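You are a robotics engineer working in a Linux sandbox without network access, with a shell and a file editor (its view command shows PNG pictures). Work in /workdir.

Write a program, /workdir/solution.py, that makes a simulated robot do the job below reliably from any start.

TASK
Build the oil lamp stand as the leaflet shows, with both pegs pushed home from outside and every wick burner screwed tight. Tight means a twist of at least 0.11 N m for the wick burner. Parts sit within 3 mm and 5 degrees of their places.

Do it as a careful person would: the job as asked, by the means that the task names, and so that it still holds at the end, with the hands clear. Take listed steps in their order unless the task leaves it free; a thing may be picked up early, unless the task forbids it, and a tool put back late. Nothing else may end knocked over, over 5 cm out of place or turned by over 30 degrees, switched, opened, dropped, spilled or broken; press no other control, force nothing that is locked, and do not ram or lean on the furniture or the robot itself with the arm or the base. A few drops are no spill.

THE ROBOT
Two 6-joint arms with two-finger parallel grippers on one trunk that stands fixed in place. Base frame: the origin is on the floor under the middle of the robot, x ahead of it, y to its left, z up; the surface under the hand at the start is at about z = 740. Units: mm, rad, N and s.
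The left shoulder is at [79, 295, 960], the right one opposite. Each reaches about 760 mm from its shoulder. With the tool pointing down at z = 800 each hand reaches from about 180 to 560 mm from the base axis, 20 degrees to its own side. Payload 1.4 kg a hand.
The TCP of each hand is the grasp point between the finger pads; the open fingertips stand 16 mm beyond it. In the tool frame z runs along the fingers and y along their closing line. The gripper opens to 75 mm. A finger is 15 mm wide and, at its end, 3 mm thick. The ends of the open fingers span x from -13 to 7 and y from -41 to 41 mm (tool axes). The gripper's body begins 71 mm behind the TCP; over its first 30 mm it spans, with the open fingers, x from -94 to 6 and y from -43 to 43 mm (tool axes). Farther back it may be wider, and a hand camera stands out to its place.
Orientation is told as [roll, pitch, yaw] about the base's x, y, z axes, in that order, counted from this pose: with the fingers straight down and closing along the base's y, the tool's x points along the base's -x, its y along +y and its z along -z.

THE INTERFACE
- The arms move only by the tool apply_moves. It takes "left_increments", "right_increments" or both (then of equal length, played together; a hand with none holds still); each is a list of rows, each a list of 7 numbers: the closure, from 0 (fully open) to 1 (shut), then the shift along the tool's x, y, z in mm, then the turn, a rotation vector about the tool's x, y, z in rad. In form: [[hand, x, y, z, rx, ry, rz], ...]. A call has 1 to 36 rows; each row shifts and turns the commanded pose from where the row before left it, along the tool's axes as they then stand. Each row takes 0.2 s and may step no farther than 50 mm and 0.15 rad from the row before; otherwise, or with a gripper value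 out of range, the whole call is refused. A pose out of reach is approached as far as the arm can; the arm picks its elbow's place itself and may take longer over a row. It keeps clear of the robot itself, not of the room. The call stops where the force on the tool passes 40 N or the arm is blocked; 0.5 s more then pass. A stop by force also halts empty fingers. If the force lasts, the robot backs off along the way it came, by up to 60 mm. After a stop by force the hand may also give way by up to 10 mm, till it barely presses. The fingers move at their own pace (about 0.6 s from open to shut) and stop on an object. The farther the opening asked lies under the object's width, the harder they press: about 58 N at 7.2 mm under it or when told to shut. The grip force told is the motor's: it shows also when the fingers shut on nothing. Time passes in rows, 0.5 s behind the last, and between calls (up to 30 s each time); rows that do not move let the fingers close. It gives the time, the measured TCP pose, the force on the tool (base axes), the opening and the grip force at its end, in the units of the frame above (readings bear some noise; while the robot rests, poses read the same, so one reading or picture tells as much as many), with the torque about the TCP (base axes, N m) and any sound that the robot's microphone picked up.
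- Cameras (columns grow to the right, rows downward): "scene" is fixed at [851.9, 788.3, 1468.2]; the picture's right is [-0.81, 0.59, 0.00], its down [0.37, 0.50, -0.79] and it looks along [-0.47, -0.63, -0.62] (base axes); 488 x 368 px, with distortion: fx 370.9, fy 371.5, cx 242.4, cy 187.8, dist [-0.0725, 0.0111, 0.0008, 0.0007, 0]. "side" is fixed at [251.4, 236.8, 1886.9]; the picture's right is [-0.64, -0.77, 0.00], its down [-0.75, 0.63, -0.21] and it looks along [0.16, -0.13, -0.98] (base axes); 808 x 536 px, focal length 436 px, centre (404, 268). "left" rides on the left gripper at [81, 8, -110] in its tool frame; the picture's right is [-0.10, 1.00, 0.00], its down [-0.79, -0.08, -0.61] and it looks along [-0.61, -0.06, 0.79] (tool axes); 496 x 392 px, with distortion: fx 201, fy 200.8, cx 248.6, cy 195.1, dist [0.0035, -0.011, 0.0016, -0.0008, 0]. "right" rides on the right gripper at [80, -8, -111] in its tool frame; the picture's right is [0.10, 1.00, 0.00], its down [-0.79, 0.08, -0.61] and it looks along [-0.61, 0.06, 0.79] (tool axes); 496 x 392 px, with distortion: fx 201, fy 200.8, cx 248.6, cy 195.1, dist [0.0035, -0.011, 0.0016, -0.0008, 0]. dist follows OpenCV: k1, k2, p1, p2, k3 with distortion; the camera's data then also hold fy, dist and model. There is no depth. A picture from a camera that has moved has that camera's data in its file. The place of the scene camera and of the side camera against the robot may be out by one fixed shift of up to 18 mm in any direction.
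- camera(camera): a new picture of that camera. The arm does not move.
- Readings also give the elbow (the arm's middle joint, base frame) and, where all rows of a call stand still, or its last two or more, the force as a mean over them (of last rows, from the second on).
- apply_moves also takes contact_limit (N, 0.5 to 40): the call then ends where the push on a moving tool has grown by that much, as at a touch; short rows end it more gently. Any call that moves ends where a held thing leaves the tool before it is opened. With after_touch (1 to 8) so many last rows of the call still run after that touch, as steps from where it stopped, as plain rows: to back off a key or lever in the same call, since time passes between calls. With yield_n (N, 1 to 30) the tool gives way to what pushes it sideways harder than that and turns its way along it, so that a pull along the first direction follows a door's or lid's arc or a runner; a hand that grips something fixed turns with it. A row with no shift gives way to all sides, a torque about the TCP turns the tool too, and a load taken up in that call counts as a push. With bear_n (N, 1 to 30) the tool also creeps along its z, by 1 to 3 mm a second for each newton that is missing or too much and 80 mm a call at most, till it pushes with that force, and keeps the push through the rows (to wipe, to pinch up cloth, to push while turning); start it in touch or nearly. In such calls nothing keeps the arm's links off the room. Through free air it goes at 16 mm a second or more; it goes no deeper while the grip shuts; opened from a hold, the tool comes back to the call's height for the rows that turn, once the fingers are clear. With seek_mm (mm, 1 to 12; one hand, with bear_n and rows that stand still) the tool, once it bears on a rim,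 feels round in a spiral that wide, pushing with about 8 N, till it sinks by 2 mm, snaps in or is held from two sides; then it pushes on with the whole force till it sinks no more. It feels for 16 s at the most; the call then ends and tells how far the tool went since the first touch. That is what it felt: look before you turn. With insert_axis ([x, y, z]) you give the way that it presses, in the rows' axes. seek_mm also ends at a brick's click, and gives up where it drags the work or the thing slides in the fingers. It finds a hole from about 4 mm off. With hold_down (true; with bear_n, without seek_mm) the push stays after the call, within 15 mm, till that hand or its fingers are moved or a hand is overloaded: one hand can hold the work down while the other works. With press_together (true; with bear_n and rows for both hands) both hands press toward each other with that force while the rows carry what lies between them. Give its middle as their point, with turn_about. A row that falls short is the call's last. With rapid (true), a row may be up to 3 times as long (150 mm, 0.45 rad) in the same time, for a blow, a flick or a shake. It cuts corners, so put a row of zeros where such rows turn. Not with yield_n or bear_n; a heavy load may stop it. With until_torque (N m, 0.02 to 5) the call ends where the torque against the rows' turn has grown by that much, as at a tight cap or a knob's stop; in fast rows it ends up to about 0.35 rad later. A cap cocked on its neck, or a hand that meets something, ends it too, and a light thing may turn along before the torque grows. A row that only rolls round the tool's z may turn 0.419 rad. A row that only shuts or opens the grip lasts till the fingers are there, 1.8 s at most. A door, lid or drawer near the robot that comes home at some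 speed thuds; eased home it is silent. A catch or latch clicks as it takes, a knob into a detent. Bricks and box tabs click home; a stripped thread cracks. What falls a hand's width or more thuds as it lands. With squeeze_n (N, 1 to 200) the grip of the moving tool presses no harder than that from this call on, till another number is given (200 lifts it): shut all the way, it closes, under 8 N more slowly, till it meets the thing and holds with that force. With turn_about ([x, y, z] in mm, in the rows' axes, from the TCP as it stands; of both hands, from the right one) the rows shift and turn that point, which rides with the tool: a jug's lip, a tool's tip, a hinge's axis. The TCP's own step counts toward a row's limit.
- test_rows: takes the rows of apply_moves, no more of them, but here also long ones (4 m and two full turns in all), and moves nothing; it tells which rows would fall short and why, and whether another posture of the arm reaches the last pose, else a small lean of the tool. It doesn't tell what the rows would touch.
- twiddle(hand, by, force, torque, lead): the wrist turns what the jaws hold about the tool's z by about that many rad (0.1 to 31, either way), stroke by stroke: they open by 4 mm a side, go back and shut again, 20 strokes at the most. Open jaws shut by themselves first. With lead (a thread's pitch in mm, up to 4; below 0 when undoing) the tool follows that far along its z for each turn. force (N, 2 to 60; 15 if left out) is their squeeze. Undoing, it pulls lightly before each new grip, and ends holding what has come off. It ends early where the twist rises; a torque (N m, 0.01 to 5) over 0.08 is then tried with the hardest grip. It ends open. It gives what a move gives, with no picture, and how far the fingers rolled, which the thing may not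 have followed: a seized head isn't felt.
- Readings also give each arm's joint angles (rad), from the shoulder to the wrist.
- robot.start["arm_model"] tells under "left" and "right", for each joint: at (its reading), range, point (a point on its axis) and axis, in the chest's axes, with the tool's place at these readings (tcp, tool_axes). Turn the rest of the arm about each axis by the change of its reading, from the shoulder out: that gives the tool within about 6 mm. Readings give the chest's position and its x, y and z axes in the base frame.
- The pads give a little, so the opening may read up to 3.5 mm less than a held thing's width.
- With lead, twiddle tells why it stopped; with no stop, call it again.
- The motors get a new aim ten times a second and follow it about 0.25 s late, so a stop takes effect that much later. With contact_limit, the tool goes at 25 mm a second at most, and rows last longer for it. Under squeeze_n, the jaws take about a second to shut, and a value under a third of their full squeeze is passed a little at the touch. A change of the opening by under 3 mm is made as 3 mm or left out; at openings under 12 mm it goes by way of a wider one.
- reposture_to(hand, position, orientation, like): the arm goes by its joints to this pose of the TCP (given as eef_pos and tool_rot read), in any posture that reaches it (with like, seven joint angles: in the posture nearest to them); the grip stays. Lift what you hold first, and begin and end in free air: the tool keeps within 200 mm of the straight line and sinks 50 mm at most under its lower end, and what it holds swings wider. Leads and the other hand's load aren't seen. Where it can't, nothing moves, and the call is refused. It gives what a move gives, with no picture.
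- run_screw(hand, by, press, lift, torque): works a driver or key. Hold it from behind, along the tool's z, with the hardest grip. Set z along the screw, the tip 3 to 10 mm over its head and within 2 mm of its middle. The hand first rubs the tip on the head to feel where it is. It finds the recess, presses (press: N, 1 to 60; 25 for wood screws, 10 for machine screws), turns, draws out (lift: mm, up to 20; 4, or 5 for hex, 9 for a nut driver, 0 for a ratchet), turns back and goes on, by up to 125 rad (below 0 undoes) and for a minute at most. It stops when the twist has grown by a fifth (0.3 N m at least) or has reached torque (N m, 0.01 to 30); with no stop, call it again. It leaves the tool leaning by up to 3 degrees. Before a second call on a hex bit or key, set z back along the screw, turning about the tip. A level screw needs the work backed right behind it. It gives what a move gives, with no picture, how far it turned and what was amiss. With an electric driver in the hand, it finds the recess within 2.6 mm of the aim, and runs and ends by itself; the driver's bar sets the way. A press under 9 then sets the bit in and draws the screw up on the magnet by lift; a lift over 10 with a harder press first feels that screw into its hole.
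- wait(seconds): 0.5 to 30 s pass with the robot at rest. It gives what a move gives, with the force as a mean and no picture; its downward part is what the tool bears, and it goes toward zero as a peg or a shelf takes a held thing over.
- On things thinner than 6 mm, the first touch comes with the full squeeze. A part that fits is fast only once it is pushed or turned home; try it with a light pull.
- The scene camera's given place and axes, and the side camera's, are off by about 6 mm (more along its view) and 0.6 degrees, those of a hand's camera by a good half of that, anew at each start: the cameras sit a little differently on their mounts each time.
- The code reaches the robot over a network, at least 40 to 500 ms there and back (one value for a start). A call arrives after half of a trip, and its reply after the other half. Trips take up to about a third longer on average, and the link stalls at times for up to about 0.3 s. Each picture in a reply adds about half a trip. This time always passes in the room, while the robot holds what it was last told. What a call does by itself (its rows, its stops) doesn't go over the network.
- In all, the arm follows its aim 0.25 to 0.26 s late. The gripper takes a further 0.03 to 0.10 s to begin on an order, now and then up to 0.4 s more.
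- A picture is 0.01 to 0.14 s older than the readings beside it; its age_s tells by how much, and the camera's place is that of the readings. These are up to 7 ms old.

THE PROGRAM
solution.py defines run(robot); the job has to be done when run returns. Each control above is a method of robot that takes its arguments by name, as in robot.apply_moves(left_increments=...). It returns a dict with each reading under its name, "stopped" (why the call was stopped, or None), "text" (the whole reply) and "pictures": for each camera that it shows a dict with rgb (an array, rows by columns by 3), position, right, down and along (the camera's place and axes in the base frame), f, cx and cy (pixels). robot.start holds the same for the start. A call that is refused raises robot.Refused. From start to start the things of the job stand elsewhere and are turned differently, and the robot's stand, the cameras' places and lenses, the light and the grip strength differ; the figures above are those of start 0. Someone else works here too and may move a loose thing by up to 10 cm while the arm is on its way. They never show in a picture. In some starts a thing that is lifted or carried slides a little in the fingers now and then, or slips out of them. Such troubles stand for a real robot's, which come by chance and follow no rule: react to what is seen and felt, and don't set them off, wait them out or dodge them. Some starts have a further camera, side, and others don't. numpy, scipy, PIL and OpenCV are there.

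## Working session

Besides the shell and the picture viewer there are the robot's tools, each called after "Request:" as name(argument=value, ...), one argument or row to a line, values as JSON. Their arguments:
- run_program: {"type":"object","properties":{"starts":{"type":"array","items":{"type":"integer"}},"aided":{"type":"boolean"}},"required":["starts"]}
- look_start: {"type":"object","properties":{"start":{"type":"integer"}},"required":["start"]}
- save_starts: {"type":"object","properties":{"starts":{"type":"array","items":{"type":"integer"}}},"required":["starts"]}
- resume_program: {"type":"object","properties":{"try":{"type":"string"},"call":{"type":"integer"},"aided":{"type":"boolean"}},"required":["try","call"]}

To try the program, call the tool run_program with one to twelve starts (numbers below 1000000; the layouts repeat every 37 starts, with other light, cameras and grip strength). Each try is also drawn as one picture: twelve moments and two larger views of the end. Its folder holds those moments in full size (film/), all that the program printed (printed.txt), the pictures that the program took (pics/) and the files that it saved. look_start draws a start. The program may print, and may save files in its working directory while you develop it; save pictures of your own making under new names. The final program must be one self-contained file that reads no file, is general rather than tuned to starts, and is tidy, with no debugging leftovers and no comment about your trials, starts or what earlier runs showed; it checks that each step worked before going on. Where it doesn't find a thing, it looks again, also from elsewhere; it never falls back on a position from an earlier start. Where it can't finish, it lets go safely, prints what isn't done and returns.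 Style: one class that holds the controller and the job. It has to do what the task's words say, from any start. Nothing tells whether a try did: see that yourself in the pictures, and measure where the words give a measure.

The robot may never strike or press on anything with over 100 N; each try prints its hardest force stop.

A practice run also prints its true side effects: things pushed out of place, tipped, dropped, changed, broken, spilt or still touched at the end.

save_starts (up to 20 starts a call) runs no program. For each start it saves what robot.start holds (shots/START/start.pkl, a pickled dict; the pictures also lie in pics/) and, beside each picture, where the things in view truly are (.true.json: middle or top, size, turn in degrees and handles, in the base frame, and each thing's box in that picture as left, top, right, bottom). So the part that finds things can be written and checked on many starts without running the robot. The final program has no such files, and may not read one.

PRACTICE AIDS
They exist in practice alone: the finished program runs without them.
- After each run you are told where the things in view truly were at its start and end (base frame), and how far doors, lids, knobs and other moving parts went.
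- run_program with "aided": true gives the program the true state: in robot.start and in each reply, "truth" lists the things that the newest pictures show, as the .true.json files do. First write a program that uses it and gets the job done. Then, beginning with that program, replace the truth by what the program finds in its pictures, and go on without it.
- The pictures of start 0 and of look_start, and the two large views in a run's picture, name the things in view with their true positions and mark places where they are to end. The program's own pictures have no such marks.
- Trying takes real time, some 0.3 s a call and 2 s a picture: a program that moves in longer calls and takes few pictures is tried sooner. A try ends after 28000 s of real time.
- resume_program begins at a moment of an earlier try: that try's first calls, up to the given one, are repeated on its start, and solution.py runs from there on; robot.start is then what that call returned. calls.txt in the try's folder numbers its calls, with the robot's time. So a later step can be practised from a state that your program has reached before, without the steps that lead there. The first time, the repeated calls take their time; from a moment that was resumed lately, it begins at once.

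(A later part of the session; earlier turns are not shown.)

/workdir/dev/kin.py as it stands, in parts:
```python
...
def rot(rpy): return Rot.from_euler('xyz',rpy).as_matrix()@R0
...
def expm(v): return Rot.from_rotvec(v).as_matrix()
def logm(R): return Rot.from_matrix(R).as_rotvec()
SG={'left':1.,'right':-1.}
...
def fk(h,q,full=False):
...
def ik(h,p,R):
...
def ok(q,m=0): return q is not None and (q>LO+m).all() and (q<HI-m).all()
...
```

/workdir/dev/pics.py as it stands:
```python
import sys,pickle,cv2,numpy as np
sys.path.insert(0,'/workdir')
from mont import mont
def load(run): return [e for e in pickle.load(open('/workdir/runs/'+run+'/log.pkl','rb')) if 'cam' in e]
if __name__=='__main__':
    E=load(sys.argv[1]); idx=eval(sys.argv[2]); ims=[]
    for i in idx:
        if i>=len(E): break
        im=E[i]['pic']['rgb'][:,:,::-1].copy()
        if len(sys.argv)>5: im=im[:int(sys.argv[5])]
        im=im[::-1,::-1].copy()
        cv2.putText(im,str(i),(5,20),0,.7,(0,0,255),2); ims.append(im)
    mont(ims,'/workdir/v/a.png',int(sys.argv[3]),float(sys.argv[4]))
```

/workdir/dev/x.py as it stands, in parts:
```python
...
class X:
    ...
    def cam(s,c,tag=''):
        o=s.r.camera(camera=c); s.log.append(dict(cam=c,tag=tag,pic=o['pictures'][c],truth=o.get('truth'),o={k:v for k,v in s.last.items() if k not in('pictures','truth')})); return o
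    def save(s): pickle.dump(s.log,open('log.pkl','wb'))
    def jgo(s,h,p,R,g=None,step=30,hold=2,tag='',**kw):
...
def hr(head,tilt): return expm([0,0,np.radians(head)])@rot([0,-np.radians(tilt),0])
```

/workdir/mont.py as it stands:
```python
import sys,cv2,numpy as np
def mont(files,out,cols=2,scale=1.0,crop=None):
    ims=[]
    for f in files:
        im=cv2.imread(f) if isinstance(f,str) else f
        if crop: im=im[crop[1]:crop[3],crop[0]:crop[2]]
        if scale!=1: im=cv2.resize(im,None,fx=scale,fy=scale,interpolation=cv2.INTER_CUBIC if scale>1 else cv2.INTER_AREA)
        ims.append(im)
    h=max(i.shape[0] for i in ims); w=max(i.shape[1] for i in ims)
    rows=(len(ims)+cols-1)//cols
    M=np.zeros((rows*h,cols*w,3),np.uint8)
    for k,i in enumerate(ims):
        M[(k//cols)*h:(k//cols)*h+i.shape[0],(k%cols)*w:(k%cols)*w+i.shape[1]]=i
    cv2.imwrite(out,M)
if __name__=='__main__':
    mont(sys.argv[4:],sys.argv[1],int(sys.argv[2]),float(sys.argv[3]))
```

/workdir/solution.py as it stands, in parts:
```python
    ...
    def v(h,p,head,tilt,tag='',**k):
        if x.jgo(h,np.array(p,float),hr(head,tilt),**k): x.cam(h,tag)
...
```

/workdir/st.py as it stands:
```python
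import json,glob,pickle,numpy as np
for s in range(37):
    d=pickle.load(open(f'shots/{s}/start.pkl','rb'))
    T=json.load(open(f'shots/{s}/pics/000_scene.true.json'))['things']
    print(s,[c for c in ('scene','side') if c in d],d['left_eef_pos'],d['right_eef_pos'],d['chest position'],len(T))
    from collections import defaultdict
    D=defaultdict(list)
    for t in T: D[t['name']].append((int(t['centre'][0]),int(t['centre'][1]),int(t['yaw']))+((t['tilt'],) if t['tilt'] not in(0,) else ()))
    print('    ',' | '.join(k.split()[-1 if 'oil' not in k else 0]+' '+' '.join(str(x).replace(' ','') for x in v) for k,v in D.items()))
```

View /workdir/v/a.png

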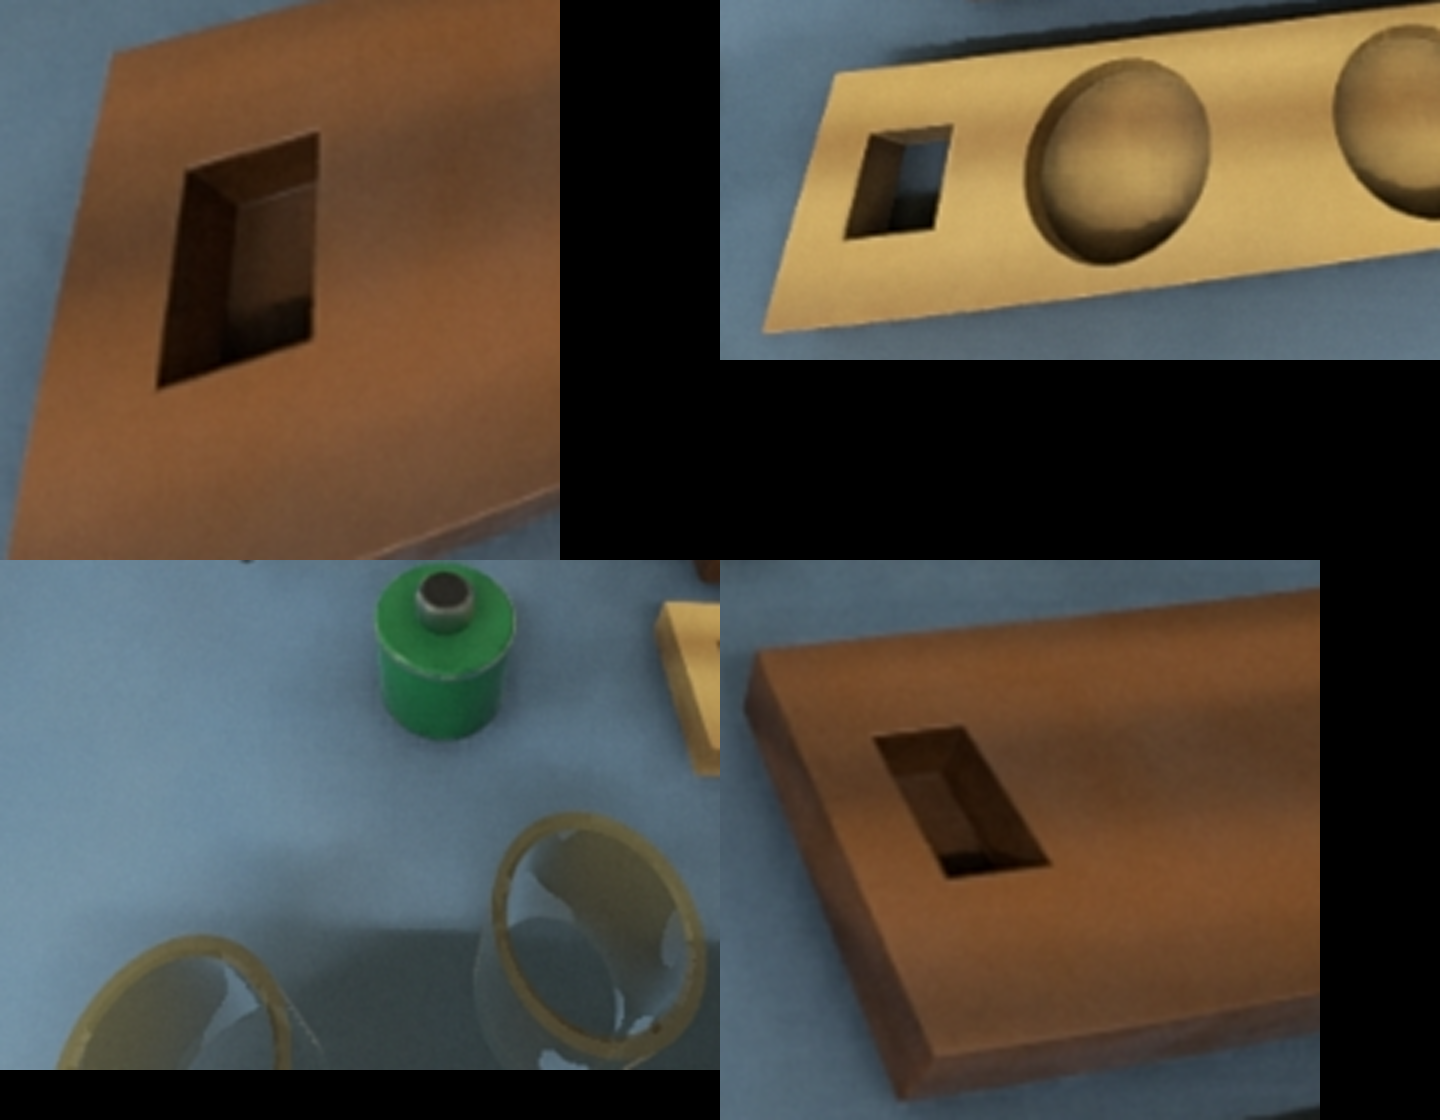

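```bash
cd /workdir
cat > dev/vis0.py <<'E'
import numpy as np,cv2
from kin import expm,logm
def pose(R=np.eye(3),p=(0,0,0)):
    T=np.eye(4);T[:3,:3]=R;T[:3,3]=p;return T
def inv(T): return pose(T[:3,:3].T,-T[:3,:3].T@T[:3,3])
def app(T,P): return P@T[:3,:3].T+T[:3,3]
def nudge(T,x): return pose(expm(x[3:])@T[:3,:3],T[:3,3]+x[:3])
def unit(v): return v/np.maximum(np.linalg.norm(v,axis=-1,keepdims=True),1e-9)
def rz(a): return expm([0,0,a])
class View:
    def __init__(s,pic):
        s.rgb=pic['rgb'];s.img=cv2.GaussianBlur(pic['rgb'].astype(np.float32),(0,0),.6)
        s.f=np.array([pic['f'],pic.get('fy',pic['f'])]);s.c=np.array([pic['cx'],pic['cy']]);s.d=np.array(pic.get('dist',[0]*5),float)
        R=np.c_[pic['right'],pic['down'],pic['along']];u,_,v=np.linalg.svd(R)
        s.T=pose(u@v,pic['position']);s.T0=s.T.copy();s.size=np.array(s.rgb.shape[1::-1])
    def pix(s,C):
        z=np.maximum(C[...,2],1e-3);x=np.clip(C[...,0]/z,-1.8,1.8);y=np.clip(C[...,1]/z,-1.8,1.8);r=np.minimum(x*x+y*y,3.3)
        k1,k2,p1,p2,k3=s.d;k=1+r*(k1+r*(k2+r*k3))
        return np.stack([x*k+2*p1*x*y+p2*(r+2*x*x),y*k+p1*(r+2*y*y)+2*p2*x*y],-1)*s.f+s.c
    def proj(s,P): return s.pix((P-s.T[:3,3])@s.T[:3,:3])
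    def ray(s,uv):
        K=np.array([[s.f[0],0,s.c[0]],[0,s.f[1],s.c[1]],[0,0,1]])
        x=cv2.undistortPoints(np.array(uv,float).reshape(-1,1,2),K,s.d)[:,0]
        return np.c_[x,np.ones(len(x))]@s.T[:3,:3].T
    def onz(s,uv,z):
        r=s.ray(uv);return s.T[:3,3]+r*((z-s.T[2,3])/r[:,2:])
    def at(s,img,uv):
        uv=np.asarray(uv,np.float32);sh=uv.shape[:-1];m=uv.reshape(sh[0],-1,2)
        return cv2.remap(img,m,None,cv2.INTER_LINEAR,borderMode=cv2.BORDER_REPLICATE).reshape(sh+img.shape[2:])
class Shape:
    def __init__(s): s.rows=[];s.solids=[];s.limbs=[]
    def line(s,a,b,n1,n2,kind=0):
        a=np.array(a,float);b=np.array(b,float);L=np.linalg.norm(b-a);n=max(2,int(L/2))
        for t in (np.arange(n)+.5)/n*(L-2)/L+1/L: s.rows.append(np.r_[a+t*(b-a),(b-a)/L,n1,n2,kind])
    def box(s,x,y,z0,z1,foot=True):
        h=np.array([x/2,y/2,(z1-z0)/2]);c=np.array([0,0,(z0+z1)/2]);I=np.eye(3)
        s.solids.append((0,c,h))
        for k in range(3):
            i,j=(k+1)%3,(k+2)%3
            for a in(-1,1):
                for b in(-1,1):
                    m=c+a*h[i]*I[i]+b*h[j]*I[j]
                    if not foot and k<2 and m[2]<c[2]: continue
                    s.line(m-h[k]*I[k],m+h[k]*I[k],a*I[i],b*I[j])
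        return s
    def slot(s,cx,x,y,z):
        for a in(-1,1):
            s.line([cx+a*x/2,-y/2,z],[cx+a*x/2,y/2,z],[0,0,1],[a,0,0],1)
            s.line([cx-x/2,a*y/2,z],[cx+x/2,a*y/2,z],[0,0,1],[0,a,0],1)
        return s
    def ring(s,c,r,up,kind=0,R=np.eye(3),slope=0):
        n=int(max(16,r*3.2))
        for a in np.arange(n)*2*np.pi/n:
            e=R@[np.cos(a),np.sin(a),0];s.rows.append(np.r_[c+r*e,np.cross(R[:,2],e),unit(up*R[:,2]+slope*e),e,kind])
        return s
    def cyl(s,r,z0,z1,foot=True,solid=True,slope=0):
        if solid: s.solids.append((1,np.array([0,0,(z0+z1)/2]),np.array([r,r,(z1-z0)/2])))
        s.limbs.append((r,z0,z1));s.ring(np.array([0,0,z1]),r,1,slope=slope)
        if foot: s.ring(np.array([0,0,z0]),r,-1)
        return s
    def edges(s,eye):
        """points, tangents, outward directions, kinds (0 outline,1 rim of hole,2 crease), ids"""
        A=np.array(s.rows);v=unit(eye-A[:,:3]);a=(v*A[:,6:9]).sum(1);b=(v*A[:,9:12]).sum(1);k=A[:,12].copy()
        out=np.where(k[:,None]==1,-A[:,9:12],A[:,6:9]+A[:,9:12])
        keep=np.where(k==1,a>.15,np.maximum(a,b)>0.02)
        crease=(k==0)&(a>0)&(b>0);k[crease]=2
        keep&=~(crease&(np.minimum(a,b)<.12))
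        E=[np.c_[A[:,:6],out,k,np.arange(len(A))][keep]]
        d=np.hypot(*eye[:2]);n0=len(A)
        for r,z0,z1 in s.limbs:
            z=np.arange(z0+1,z1-.5,2.)
            for sg in(-1,1):
                if d>r*1.2:
                    a=np.arctan2(eye[1],eye[0])+sg*np.arccos(r/d);e=np.array([np.cos(a),np.sin(a),0])
                    E.append(np.c_[r*e+z[:,None]*[0,0,1],np.tile(np.r_[0,0,1,e,0],(len(z),1)),n0+np.arange(len(z))])
                n0+=len(z)
        return np.concatenate(E)
def hidden(eye,P,solids,shrink=.4):
    out=np.zeros(len(P),bool)
    for T,(kind,c,h) in solids:
        o=(P-T[:3,3])@T[:3,:3]-c;d=(eye-P)@T[:3,:3];d=np.where(np.abs(d)<1e-9,1e-9,d);h=h-shrink
        t1=(-h-o)/d;t2=(h-o)/d;lo=np.minimum(t1,t2);hi=np.maximum(t1,t2)
        if kind:
            a=(d[:,:2]**2).sum(1);b=(o[:,:2]*d[:,:2]).sum(1)/a;q=b*b-((o[:,:2]**2).sum(1)-h[0]**2)/a
            r=np.sqrt(np.maximum(q,0));l=np.maximum(lo[:,2],-b-r);u=np.where(q>0,np.minimum(hi[:,2],-b+r),-1)
        else: l=lo.max(1);u=hi.min(1)
        out|=(u>np.maximum(l,0))&(l<1)
    return out
G=dict(bl=420,bw=100,bh=30,mx=176,ml=25,mw=37,rl=404,rw=56,rh=18,hx=176,hl=21,hw=23,r1=44,r2=120,rr=23,fr=7.5,
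  pl=24,pw=36,ph=70,tl=20,tw=22,th=112,phz=96,phr=4.5,lr=22,lh=40,nr=9,nh=52,br=15,bh1=14,wr=3,wh=35,cr=19,ci=16.5,ch=62,gh=16,gl=22,gr=4,fsr=7,fsh=125)
def shapes(g):
    S={};z=np.array([0,0,1.])
    S['base']=Shape().box(g['bl'],g['bw'],0,g['bh']).slot(g['mx'],g['ml'],g['mw'],g['bh']).slot(-g['mx'],g['ml'],g['mw'],g['bh'])
    r=S['rail']=Shape().box(g['rl'],g['rw'],0,g['rh']).slot(g['hx'],g['hl'],g['hw'],g['rh']).slot(-g['hx'],g['hl'],g['hw'],g['rh'])
    for x in(-g['r2'],-g['r1'],g['r1'],g['r2']): r.ring(np.array([x,0,g['rh']]),g['rr'],1,1)
    r.ring(z*g['rh'],g['fr'],1,1)
    p=S['post']=Shape().box(g['pl'],g['pw'],0,g['ph']).box(g['tl'],g['tw'],g['ph'],g['th'],False)
    for a in(-1,1): p.ring(np.array([a*g['tl']/2,0,g['phz']]),g['phr'],1,1,expm([0,a*np.pi/2,0]))
    S['lamp']=Shape().cyl(g['lr'],0,g['lh']).cyl(g['nr'],g['lh'],g['nh'],False)
    S['burner']=Shape().cyl(g['br'],0,g['bh1'],slope=.3).cyl(g['wr'],20,g['wh'],False)
    S['chimney']=Shape().cyl(g['cr'],0,g['ch'],solid=False).ring(z*g['ch'],g['ci'],1,1)
    S['peg']=Shape().box(g['gh'],g['gh'],52-g['gl'],52).cyl(g['gr'],0,52-g['gl'])
    S['finial']=Shape().cyl(g['fsr'],0,g['fsh'])
    return S
def kind(n):
    for k in('base','rail','post','peg','chimney','finial','burner','lamp'):
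        if k in n: return k
def truepose(t):
    k=kind(t['name']);R=rz(np.radians(t['yaw']));c=np.array(t['centre'],float)
    if t['tilt']>45: R=R@expm([0,np.pi/2,0])
    return pose(R,c-R[:,2]*t['size'][2]/2) if t['tilt'] else pose(R,[c[0],c[1],t['foot_top_z'][0]])
def draw(v,bodies,S,scale=3,extra=None):
    im=cv2.resize(v.rgb[:,:,::-1],None,fx=scale,fy=scale,interpolation=cv2.INTER_CUBIC)
    sol=[(T,s) for k,T in bodies for s in S[k].solids]
    for k,T in bodies:
        E=S[k].edges(app(inv(T),v.T[:3,3]));P=app(T,E[:,:3]);m=~hidden(v.T[:3,3],P,sol)&(((P-v.T[:3,3])@v.T[:3,2])>10)
        for u,kk in zip(v.proj(P[m]),E[m,9]): cv2.circle(im,tuple(((u+.5)*scale-.5).round().astype(int)),1 if scale>2 else 0,[(0,255,0),(255,255,0),(255,0,255)][int(kk)],-1)
    return im
E
python3 - <<'E'
import sys,json;sys.path.insert(0,'/workdir/dev')
from pics import *
from vis0 import *
E=load('006_start1');S=shapes(G)
B=[(kind(t['name']),truepose(t)) for t in json.load(open('shots/1/pics/000_scene.true.json'))['things']]
mont([draw(View(E[i]['pic']),B,S,2)[:560][::-1,::-1] for i in (6,11,17,19)],'v/a.png',2,.8)
E
```

```text
(no output)
```

View /workdir/v/a.png

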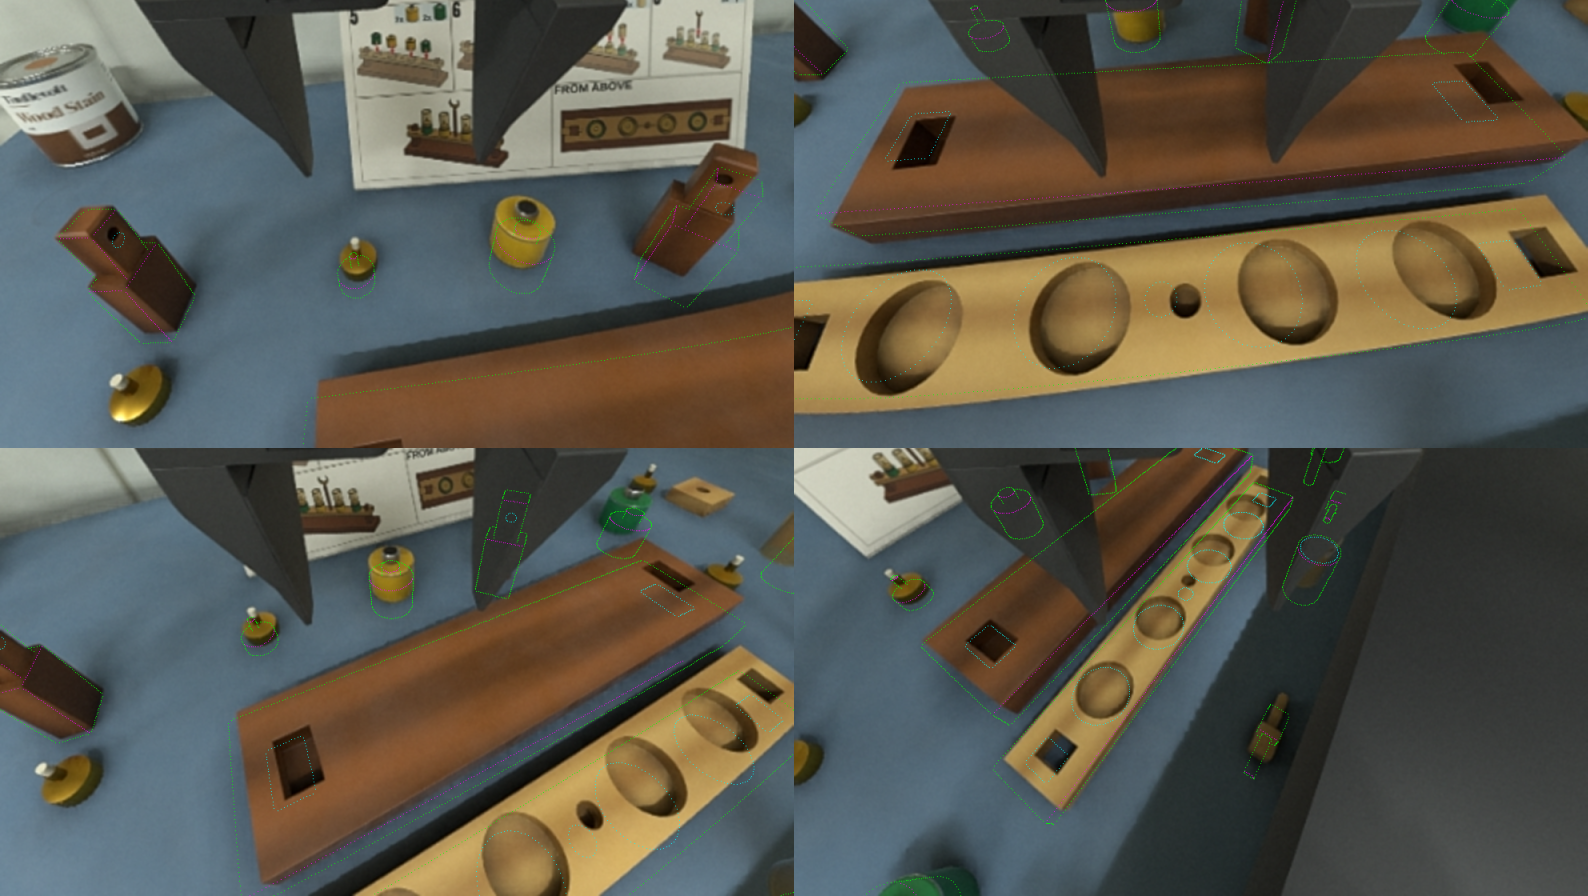

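```bash
cd /workdir; python3 - <<'E'
import sys;sys.path.insert(0,'dev')
from pics import *
E=load('006_start1')
def c(i):
    im=E[i]['pic']['rgb'][:,:,::-1]
    im=(255*(im/255.)**.55).astype(np.uint8)
    x0,y0,x1,y1,s=90,140,430,392,2.9
    im=cv2.resize(im[y0:y1,x0:x1],None,fx=s,fy=s,interpolation=cv2.INTER_CUBIC)
    for x in range(100,430,20): cv2.putText(im,str(x),(int((x-x0+.5)*s)-12,12),0,.4,(0,0,255));cv2.line(im,(int((x-x0+.5)*s),14),(int((x-x0+.5)*s),24),(0,0,255))
    for y in range(160,392,20):
        cv2.putText(im,str(y),(0,int((y-y0+.5)*s)+4),0,.4,(0,0,255))
        for x in range(100,430,20): cv2.circle(im,(int((x-x0+.5)*s),int((y-y0+.5)*s)),1,(0,0,255),-1)
    print(E[i]['o']['left_finger_gap'],E[i]['o']['left_finger_force'])
    return im
mont([c(1),c(28),c(27),cv2.resize((255*(E[30]['pic']['rgb'][130:260,170:330][::-1,::-1,::-1]/255.)**.55).astype(np.uint8),None,fx=5,fy=5,interpolation=cv2.INTER_CUBIC)],'v/a.png',2)
E
```

```text
74.9 0.0
37.9 0.0
0.0 31.2
```

View /workdir/v/a.png

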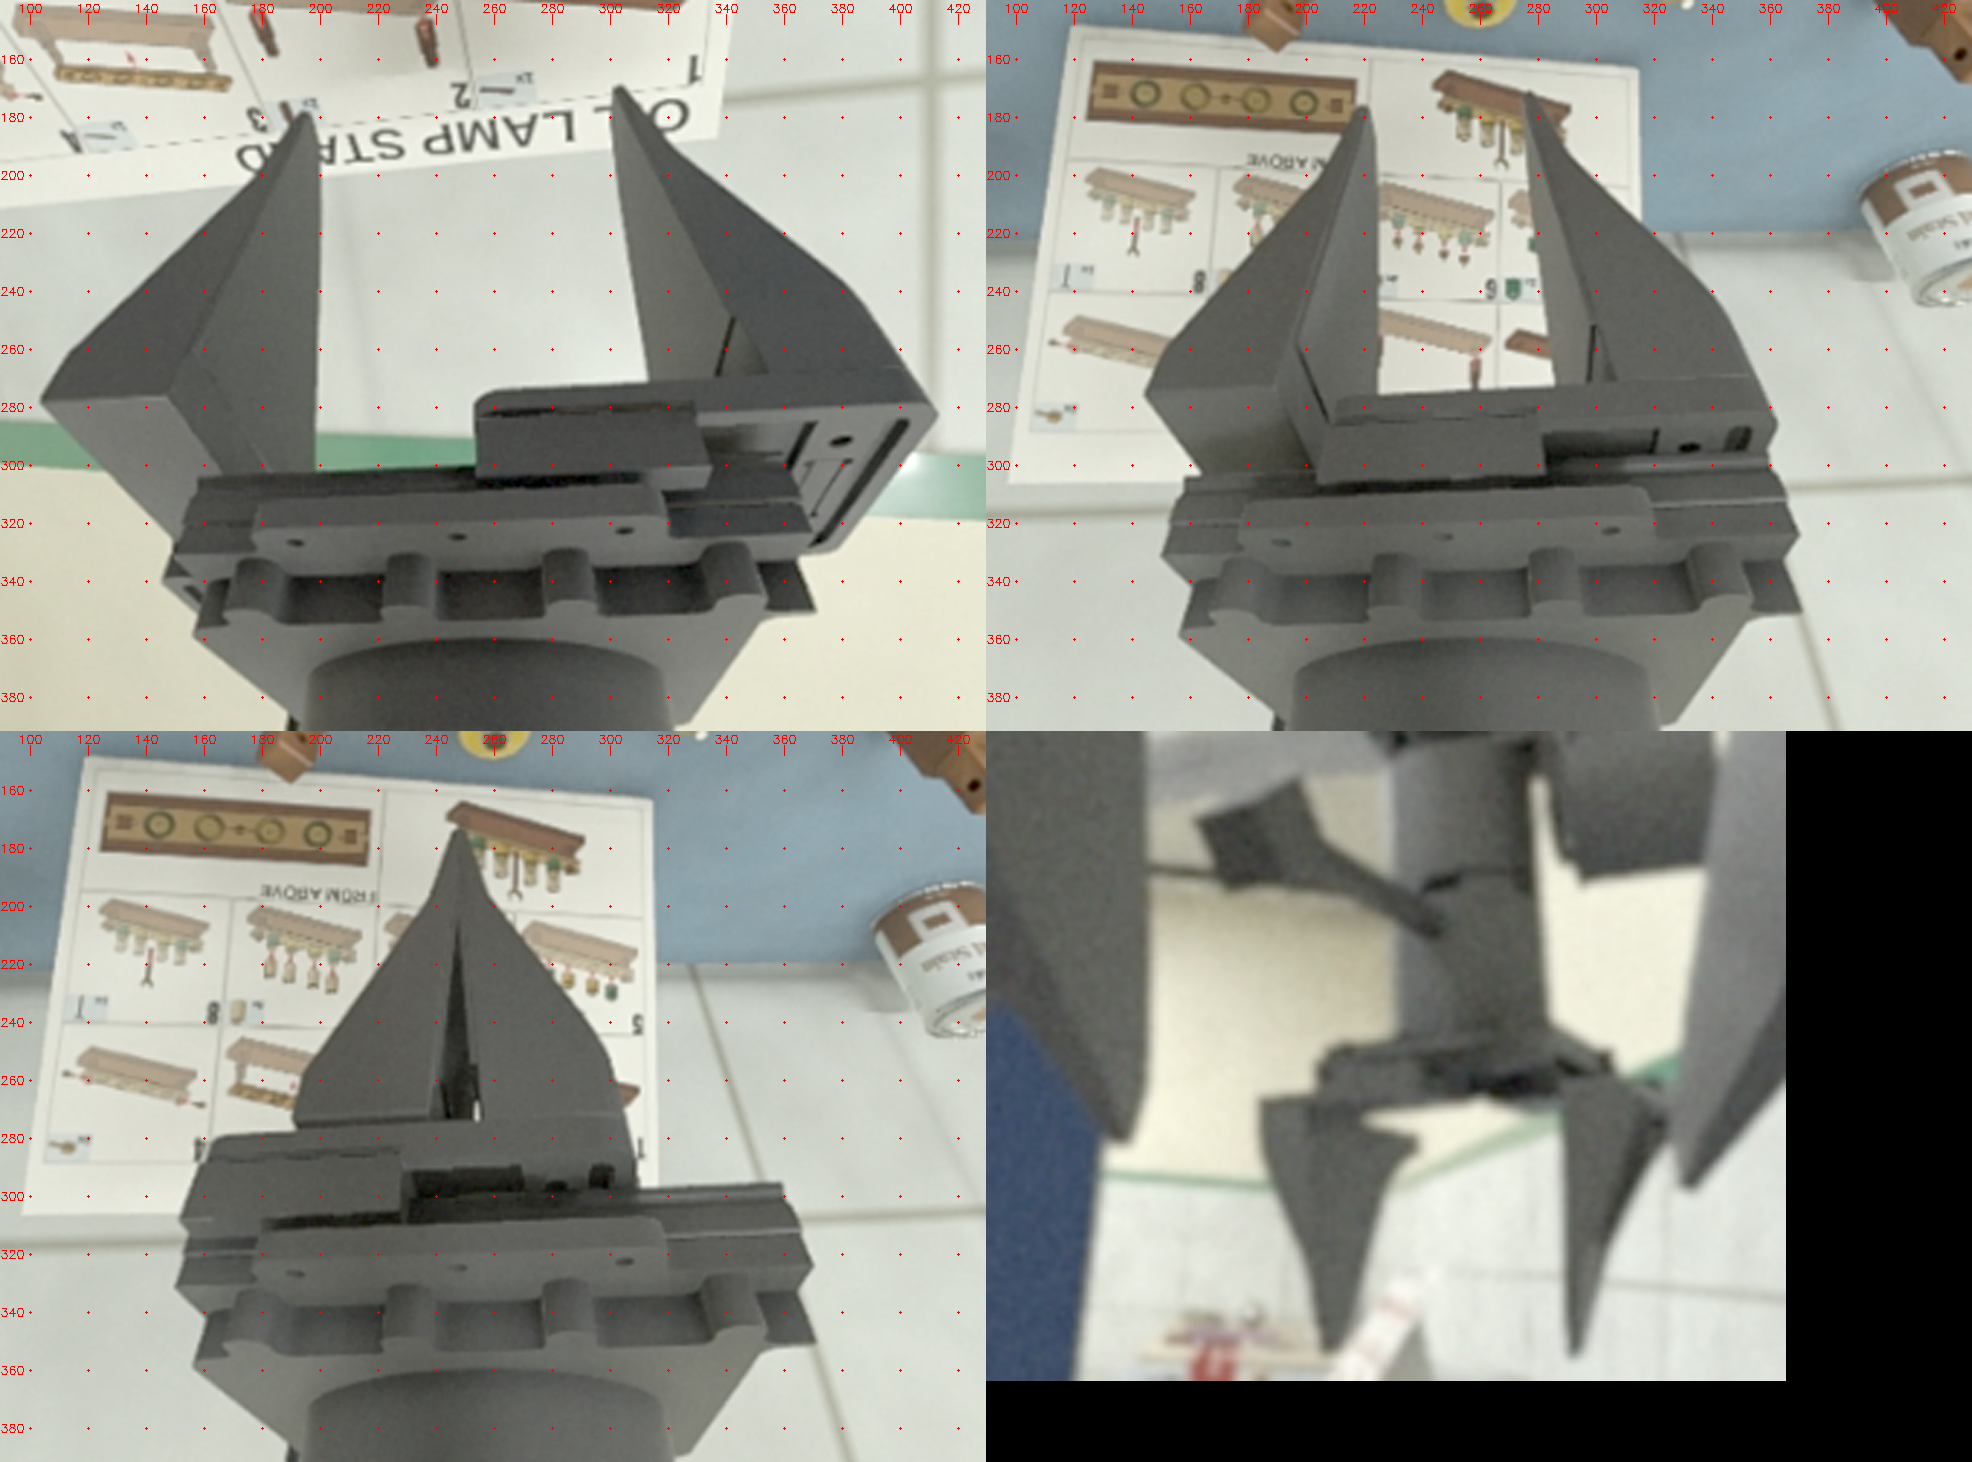

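```bash
cd /workdir; cat > dev/tri.py <<'E'
import sys;sys.path.insert(0,'/workdir/dev')
from pics import *
from vis0 import *
from kin import *
from scipy.optimize import least_squares
np.set_printoptions(precision=2,suppress=True)
E=load('006_start1')
def mount(e):
    h=e['cam'];o=e['o'];return inv(pose(rot(o[h+'_tool_rot']),o[h+'_eef_pos']))@View(e['pic']).T
for h in('left','right'):
    M=np.mean([mount(e) for e in E if e['cam']==h],0);print(h,np.round(M,4).tolist())
v=View(E[1]['pic']);v.T=np.mean([mount(e) for e in E if e['cam']=='left'],0)
O=[(0,0),(986,0),(0,731)];gap=[74.9,37.9,0]
D={'Lto':[(300,112),(1357,106),(456,831)],'Lti':[(310,114),(1367,108),(459,831)],'Lk1':[(270,172),(1325,175),(431,900)],'Lk2':[(68,353),(1165,350),(303,1075)],'Lc':[(40,400),(1145,393),(292,1120)],'Lic':[(167,397),(1277,388)],
'Rti':[(615,88),(1524,94),(459,831)],'Rto':[(625,86),(1532,93),(464,830)],'Rk1':[(668,152),(1567,158),(491,895)],'Rk2':[(852,285),(1715,295),(606,1045)],'Rc':[(910,370),(1757,378),(622,1112)],'Rs':[(939,413),(1777,422),(635,1160)],'Rbar':[(478,398),(1336,404),(210,1142)]}
for k,L in D.items():
    sg=-1 if k[0]=='L' else 1
    U=np.array([[90+(x-o[0])/2.9-.5,140+(y-o[1])/2.9-.5] for (x,y),o in zip(L,O)])
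    r=least_squares(lambda P:(v.proj(P+np.array([[0,sg*g/2,0] for g in gap[:len(U)]]))-U).ravel(),[0,0,-20.]);print(k,r.x,np.abs(r.fun).max())
for sg,L in((-1,[(321,160),(320,220),(316,470)]),(1,[(612,130),(620,200),(650,382)])):
    for x,y in L:
        r=v.ray([90+x/2.9-.5,140+y/2.9-.5])[0];print(sg,v.T[:3,3]+r*(sg*37.45+0-v.T[1,3])/r[1])
E
python3 dev/tri.py
```

```text
left [[-0.0964, -0.7869, -0.6095, 80.5502], [0.9953, -0.0761, -0.0591, 7.8913], [0.0001, -0.6124, 0.7906, -111.9948], [0.0, 0.0, 0.0, 1.0]]
right [[0.0985, -0.7872, -0.6088, 80.3215], [0.9951, 0.0772, 0.0613, -8.3315], [-0.0012, -0.6119, 0.7909, -110.7577], [0.0, 0.0, 0.0, 1.0]]
Lto [ 8.62 -0.79  5.24] 1.2587773991884887
Lti [ 4.83 -0.2  10.51] 0.47499179057697916
Lk1 [-0.53 -7.75 -7.57] 2.2799940313830405
Lk2 [  7.07 -23.63 -58.58] 1.016332763165508
Lc [  7.54 -23.36 -66.35] 0.7874491246289494
Lic [  5.88  -5.01 -65.63] 0.3779423781325022
Rti [6.04 0.14 8.85] 0.15162600613950872
Rto [8.39 1.6  5.34] 0.2686105046558396
Rk1 [  2.96   6.86 -13.37] 0.2762817446796362
Rk2 [  5.02  23.22 -53.68] 2.9547360690680193
Rc [  7.02  22.71 -68.32] 1.0936622260451827
Rs [  6.32  23.06 -74.17] 0.795597921790602
Rbar [  6.8  -34.16 -68.97] 1.4274311621530273
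-1 [ -8.25 -37.45   8.29]
-1 [-17.42 -37.45  -4.68]
-1 [-50.37 -37.45 -50.97]
1 [-5.96 37.45  8.33]
1 [-17.83  37.45  -4.77]
1 [-37.96  37.45 -41.41]
```

```bash
cd /workdir; cat >> dev/vis0.py <<'E'
from kin import rot
FING=np.array([[-75,0,-85],[-38,0,-38],[-18,0,-4.7],[-7,0,8.3],[6,0,9],[6,2,9],[3,7,-13],[6,23.3,-56],[7,23.3,-68],[6,23.3,-76],[-50,23,-85.]])
def gripmask(v,M,gap,grow=3):
    m=np.zeros(v.size[::-1],np.uint8);Mi=inv(M)
    polys=[FING*[1,s,1]+[0,s*gap/2,0] for s in(-1,1)]+[np.array([[7,gap/2+23,-68.5],[7,gap/2-35,-68.5],[7,gap/2-35,-90],[7,gap/2+23,-90]]),np.array([[-5,-44,-72],[-5,44,-72],[-5,50,-130],[-5,-50,-130.]])]
    for P in polys: cv2.fillPoly(m,[np.round(v.pix(app(Mi,P))*8).astype(np.int32)],1,shift=3)
    return cv2.dilate(m,np.ones((2*grow+1,)*2,np.uint8))
def toolpose(e):
    h=e['cam'];o=e['o'];return pose(rot(o[h+'_tool_rot']),o[h+'_eef_pos'])
def samples(v,bodies,S,mask,space=2.5):
    sol=[(T,s) for k,T in bodies for s in S[k].solids];out=[];eye=v.T[:3,3]
    for j,(k,T) in enumerate(bodies):
        E=S[k].edges(app(inv(T),eye));P=app(T,E[:,:3]);z=(P-eye)@v.T[:3,2];u=v.proj(P)
        m=(z>30)&(u>4).all(1)&(u<v.size-5).all(1);E,P,u=E[m],P[m],u[m]
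        if not len(E): continue
        t=v.proj(P+E[:,3:6]@T[:3,:3].T*.2)-u;ln=np.linalg.norm(t,axis=1)*10;n=unit(t)@[[0,1],[-1,0]]
        n*=np.sign(((v.proj(P+E[:,6:9]@T[:3,:3].T*.2)-u)*n).sum(1)+1e-12)[:,None]
        c=np.floor(np.cumsum(np.minimum(ln/space,1)));m=np.r_[True,np.diff(c)>0]
        m&=mask[u[:,1].round().astype(int),u[:,0].round().astype(int)]==0
        A=np.c_[E[:,:3],u,n,E[:,9:11],np.full(len(E),j)][m];P=P[m]
        out.append(A[~hidden(eye,P,sol)])
    return np.concatenate(out) if out else np.zeros((0,10))
def grad(v,P,n):
    return np.stack([((v.proj(P+.05*e)-v.proj(P-.05*e))*n).sum(1)*10 for e in np.eye(3)],1)
def warm(v):
    L=np.log(v.img+10);b=L[...,2]-L[...,1];a=L[...,0]-L[...,1]
    return np.clip((-b-.1)/.15,0,1).astype(np.float32)
def coarse(v,bodies,S,mask,rng=.12):
    W=cv2.GaussianBlur(warm(v),(0,0),1.2)
    for it,(st,K,off) in enumerate(((.015,int(rng/.015),4),(.006,3,2.5))):
        A=samples(v,bodies,S,mask,7);A=A[A[:,7]==0]
        if len(A)<10: return
        Ts=np.array([T for k,T in bodies])[A[:,9].astype(int)];P=np.einsum('nij,nj->ni',Ts[:,:3,:3],A[:,:3])+Ts[:,:3,3]
        C=app(inv(v.T),P);u=A[:,3:5];piv=np.array([0,0,130.])
        J=np.stack([(v.pix(C+np.cross(e*1e-3,C))-u)*1e3 for e in np.eye(3)],-1)
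        g=np.arange(-K,K+1)*st;X=np.stack(np.meshgrid(g,g,g),-1).reshape(-1,3)
        U=u+np.einsum('nij,kj->kni',J,X)
        sc=(v.at(W,U-off*A[:,5:7])-v.at(W,U+off*A[:,5:7])).mean(1)-(X**2).sum(1)*2
        v.T=v.T@pose(expm(-X[sc.argmax()]))
def match(v,A,reach):
    s=np.arange(-reach-2,reach+3);u=A[:,3:5];n=A[:,5:7];t=n@[[0,1],[-1,0]]
    pr=sum(v.at(v.img,u[:,None]+s[:,None]*n[:,None]+k*t[:,None]) for k in(-1,0,1))/3
    d=pr[:,2:]-pr[:,:-2];g=np.linalg.norm(d,axis=2)
    c=g[:,1:-1];pk=(c>=g[:,:-2])&(c>g[:,2:]);s=s[2:-2]
    L=np.log(pr+10);b=L[...,2]-L[...,1];db=b[:,4:]-b[:,:-4]
    w=np.where(A[:,7:8]==0,np.clip(.4+db*4,.3,1.5),np.where(A[:,7:8]==1,np.where(d.sum(2)[:,1:-1]<0,1,.1),1))
    sc=pk*c/(c+15)*w*np.exp(-.5*(s/(reach*.7))**2)*(c>6)
    i=sc.argmax(1);r=np.arange(len(i));a,b,c=g[r,i],g[r,i+1],g[r,i+2]
    return s[i]+.5*(a-c)/np.minimum(a-2*b+c,-1e-6),np.where(sc[r,i]>0,b/(b+15),0)
def world(A,bodies):
    Ts=np.array([T for k,T in bodies])[A[:,9].astype(int)];return np.einsum('nij,nj->ni',Ts[:,:3,:3],A[:,:3])+Ts[:,:3,3]
def refine(v,bodies,S,mask,reaches=(8,5,3,2)):
    for reach in reaches:
        A=samples(v,bodies,S,mask)
        if len(A)<20: return A,None,None,None
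        d,w=match(v,A,reach);P=world(A,bodies);g=grad(v,P,A[:,5:7]);J=-np.c_[g,np.cross(P-v.T[:3,3],g)]
        x=np.zeros(6);x0=np.r_[v.T[:3,3]-v.T0[:3,3],logm(v.T[:3,:3]@v.T0[:3,:3].T)];L=np.diag(1/np.array([10,10,10,.07,.07,.07])**2)*10
        for it in range(8):
            r=d-J@x;W=w/(1+(r/(reach/4 if it>3 else reach/2))**2)**2;H=J.T@(J*W[:,None]);x=np.linalg.solve(H+L,J.T@(W*d)-L@x0)
        v.T=nudge(v.T,x)
    return A,r,W,H
E
cat > solution.py <<'E'
import sys; sys.path.insert(0,'/workdir/dev')
from x import *
def run(robot):
    x=X(robot); rng=np.random.default_rng(1)
    T=robot.start['truth'];b=np.array(T[0]['centre'])
    def okp(h,p,R):
        q=ik(h,p,R);cam=p+R@[81,0,-110];w=p+R@[-44,0,-166];body=p+R@[-94,0,-75]
        return ok(q,.06) and min(cam[2],body[2])>890 and min(cam[0],p[0]-50,body[0],w[0]-40)>200 and max(p[0],body[0],w[0])<b[0]+170 and p[1]*SG[h]>-30
    for h,o in(('left','right'),('right','left')):
        s=SG[h]
        x.jgo(o,np.array([300,-480*s,960.]),hr(-30*s,10));x.jgo(h,np.array([350,250*s,960.]),hr(0,10))
        for g in(1,.5,0): x.jgo(h,*x.cmd[h],g=g,hold=3);x.cam(h,'fing')
        n=0
        while n<36:
            R=hr(rng.uniform(-110,60)*s,rng.uniform(-15,45))@expm([rng.normal()*.15,0,0])
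            p=np.array([rng.uniform(250,620),rng.uniform(-30,450)*s,rng.uniform(880,980)])
            if not okp(h,p,R): continue
            c=p+R@[81,0,-110];d=R@[-.35,0,.94];t=c+d*(740-c[2])/d[2]
            if abs(t[0]-b[0]+30)>150 or abs(t[1]-b[1])>280: continue
            q0=ik(h,*x.cmd[h]);q1=ik(h,p,R)
            if not all(okp(h,*fk(h,q0+(q1-q0)*u)) or u<.2 for u in np.linspace(0,1,12)): 
                if rng.random()<.02: x.jgo(h,np.array([380,250*s,940.]),hr(-20*s,10))
                continue
            x.jgo(h,p,R,hold=3);x.cam(h);n+=1
        x.jgo(h,np.array([350,250*s,960.]),hr(0,10))
    x.save()
E
cat > dev/fit1.py <<'E'
import sys,json,time;sys.path.insert(0,'/workdir/dev')
from pics import *
from vis0 import *
from kin import *
np.set_printoptions(precision=1,suppress=True,linewidth=200)
def truth(run):
    s=int(run.split('start')[1])%37
    return [(kind(t['name']),truepose(t)) for t in json.load(open(f'/workdir/shots/{s}/pics/000_scene.true.json'))['things']]
if __name__=='__main__':
  run=sys.argv[1];E=load(run);S=shapes(G);B=[b for b in truth(run) if b[0] not in('peg',)];ims=[]
  for i,e in enumerate(E):
    v=View(e['pic']);Tt=toolpose(e);M=inv(Tt)@v.T;mask=gripmask(v,M,e['o'][e['cam']+'_finger_gap'])
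    coarse(v,B,S,mask);A,r,W,H=refine(v,B,S,mask)
    if r is None: continue
    D=inv(Tt)@v.T@inv(M)
    print(i,e['cam'],len(A),round(W.mean(),2),'tcp',D[:3,3],'rot',np.degrees(logm(D[:3,:3])),'q',ik(e['cam'],Tt[:3,3],Tt[:3,:3]))
    im=draw(v,B,S,2);im[cv2.resize(mask,None,fx=2,fy=2)>0]//=2
    ims.append(im[:600][::-1,::-1])
  mont([ims[i] for i in eval(sys.argv[2])],'v/a.png',2,.8)
E
time python3 dev/fit1.py 006_start1 '(6,11,15,17)'
```

```text
0 left 78 0.36 tcp [8.6 1.3 3.5] rot [-1.3  2.5  2. ] q [0.4 0.2 1.6 0.4 1.7 0.2]
6 left 676 0.42 tcp [3.5 0.3 6.6] rot [-1.   3.   2.3] q [0.2 0.6 1.3 0.9 1.6 0.2]
7 left 702 0.35 tcp [1.6 1.9 4.6] rot [-0.9  2.6  2. ] q [0.2 0.6 1.6 0.7 1.6 0.2]
8 left 808 0.37 tcp [1.2 3.7 5.4] rot [-1.4  2.2  1.9] q [0.4 0.6 1.6 0.8 1.6 0.3]
9 left 1048 0.3 tcp [ 0.7 -0.6  2.2] rot [-0.8  2.7  1.6] q [0.2 0.5 2.  0.7 1.6 0.2]
10 left 1340 0.29 tcp [-1.5  2.8  2.2] rot [-1.8  2.4  1.2] q [0.4 0.5 1.9 0.7 1.6 0.4]
11 left 1547 0.37 tcp [-3.4  5.9  4.8] rot [-2.1  1.6  1.4] q [0.6 0.7 1.6 0.8 1.6 0.6]
12 left 680 0.35 tcp [ 3.3 -1.6  4.7] rot [-0.1  2.8  1.8] q [-0.1  0.3  1.9  0.6  1.6 -0.1]
13 left 390 0.39 tcp [ 4.6 -3.8  6.5] rot [0.2 2.7 1.8] q [-0.2  0.3  1.9  0.3  1.5 -0.1]
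14 left 317 0.4 tcp [ 9.1 -0.8  6.9] rot [-0.3  2.1  1.8] q [-0.1  0.3  2.1 -0.   1.7  0.2]
15 left 550 0.37 tcp [3.8 2.6 7. ] rot [-1.2  2.6  1.7] q [0.2 0.6 1.6 0.4 1.6 0.2]
16 left 629 0.36 tcp [4.3 6.6 8. ] rot [-0.8  3.1  1.9] q [0.4 0.7 1.4 0.6 1.6 0.1]
17 left 1248 0.32 tcp [2.  2.1 5.9] rot [-1.1  2.9  1.8] q [0.4 0.4 1.6 0.9 1.6 0.1]
18 left 852 0.41 tcp [4.9 7.8 4.8] rot [0.6 3.3 1.1] q [ 0.8  0.2  2.4  0.6  1.6 -0.6]
19 left 903 0.37 tcp [-0.4  4.4  3.6] rot [-0.5  3.1  1.5] q [ 0.7  0.   2.1  1.   1.6 -0.2]
20 left 456 0.3 tcp [10.2  0.4  4.4] rot [-1.7  1.7  1.8] q [-0.7 -0.2  2.5  0.9  1.6  1. ]
21 left 1097 0.34 tcp [ 1.  -3.   2.3] rot [0.5 2.7 1.3] q [-0.3  0.1  2.1  0.9  1.6 -0.2]
22 left 1039 0.33 tcp [ 3.  -3.   5.1] rot [0.4 2.9 1.3] q [-0.3 -0.   2.4  0.5  1.5 -0.2]
23 right 726 0.3 tcp [-1.3  3.2  3.9] rot [-0.8  0.4  0.9] q [-0.2 -0.1  1.8  1.1  1.5 -0.2]
24 right 1013 0.23 tcp [-1.8  2.3  4.5] rot [-0.1 -0.6  0.8] q [-0.2 -0.   2.2  1.1  1.1 -1.7]
25 right 455 0.26 tcp [ 0.4  2.3 -0. ] rot [-0.4 -0.2  0.8] q [ 0.1  0.   1.8  0.7  0.6 -0.9]
26 right 455 0.28 tcp [1.  1.8 0.3] rot [-0.5 -0.2  0.9] q [ 0.1  0.   1.8  0.7  0.6 -0.9]
27 left 707 0.41 tcp [-0.1  6.6  6.1] rot [-2.   1.9  2.2] q [0.6 0.6 0.9 1.4 1.7 0.7]
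28 left 707 0.41 tcp [0.1 6.5 6.4] rot [-2.   1.9  2.2] q [0.6 0.6 0.9 1.4 1.7 0.7]
29 right 451 0.26 tcp [1.4 1.5 0.2] rot [-0.5 -0.2  1. ] q [ 0.1  0.   1.8  0.7  0.6 -0.9]
30 right 449 0.26 tcp [0.8 1.8 0.4] rot [-0.5 -0.2  0.9] q [ 0.1  0.   1.8  0.7  0.6 -0.9]
real	0m4.213s
user	0m4.315s
sys	0m0.205s
```

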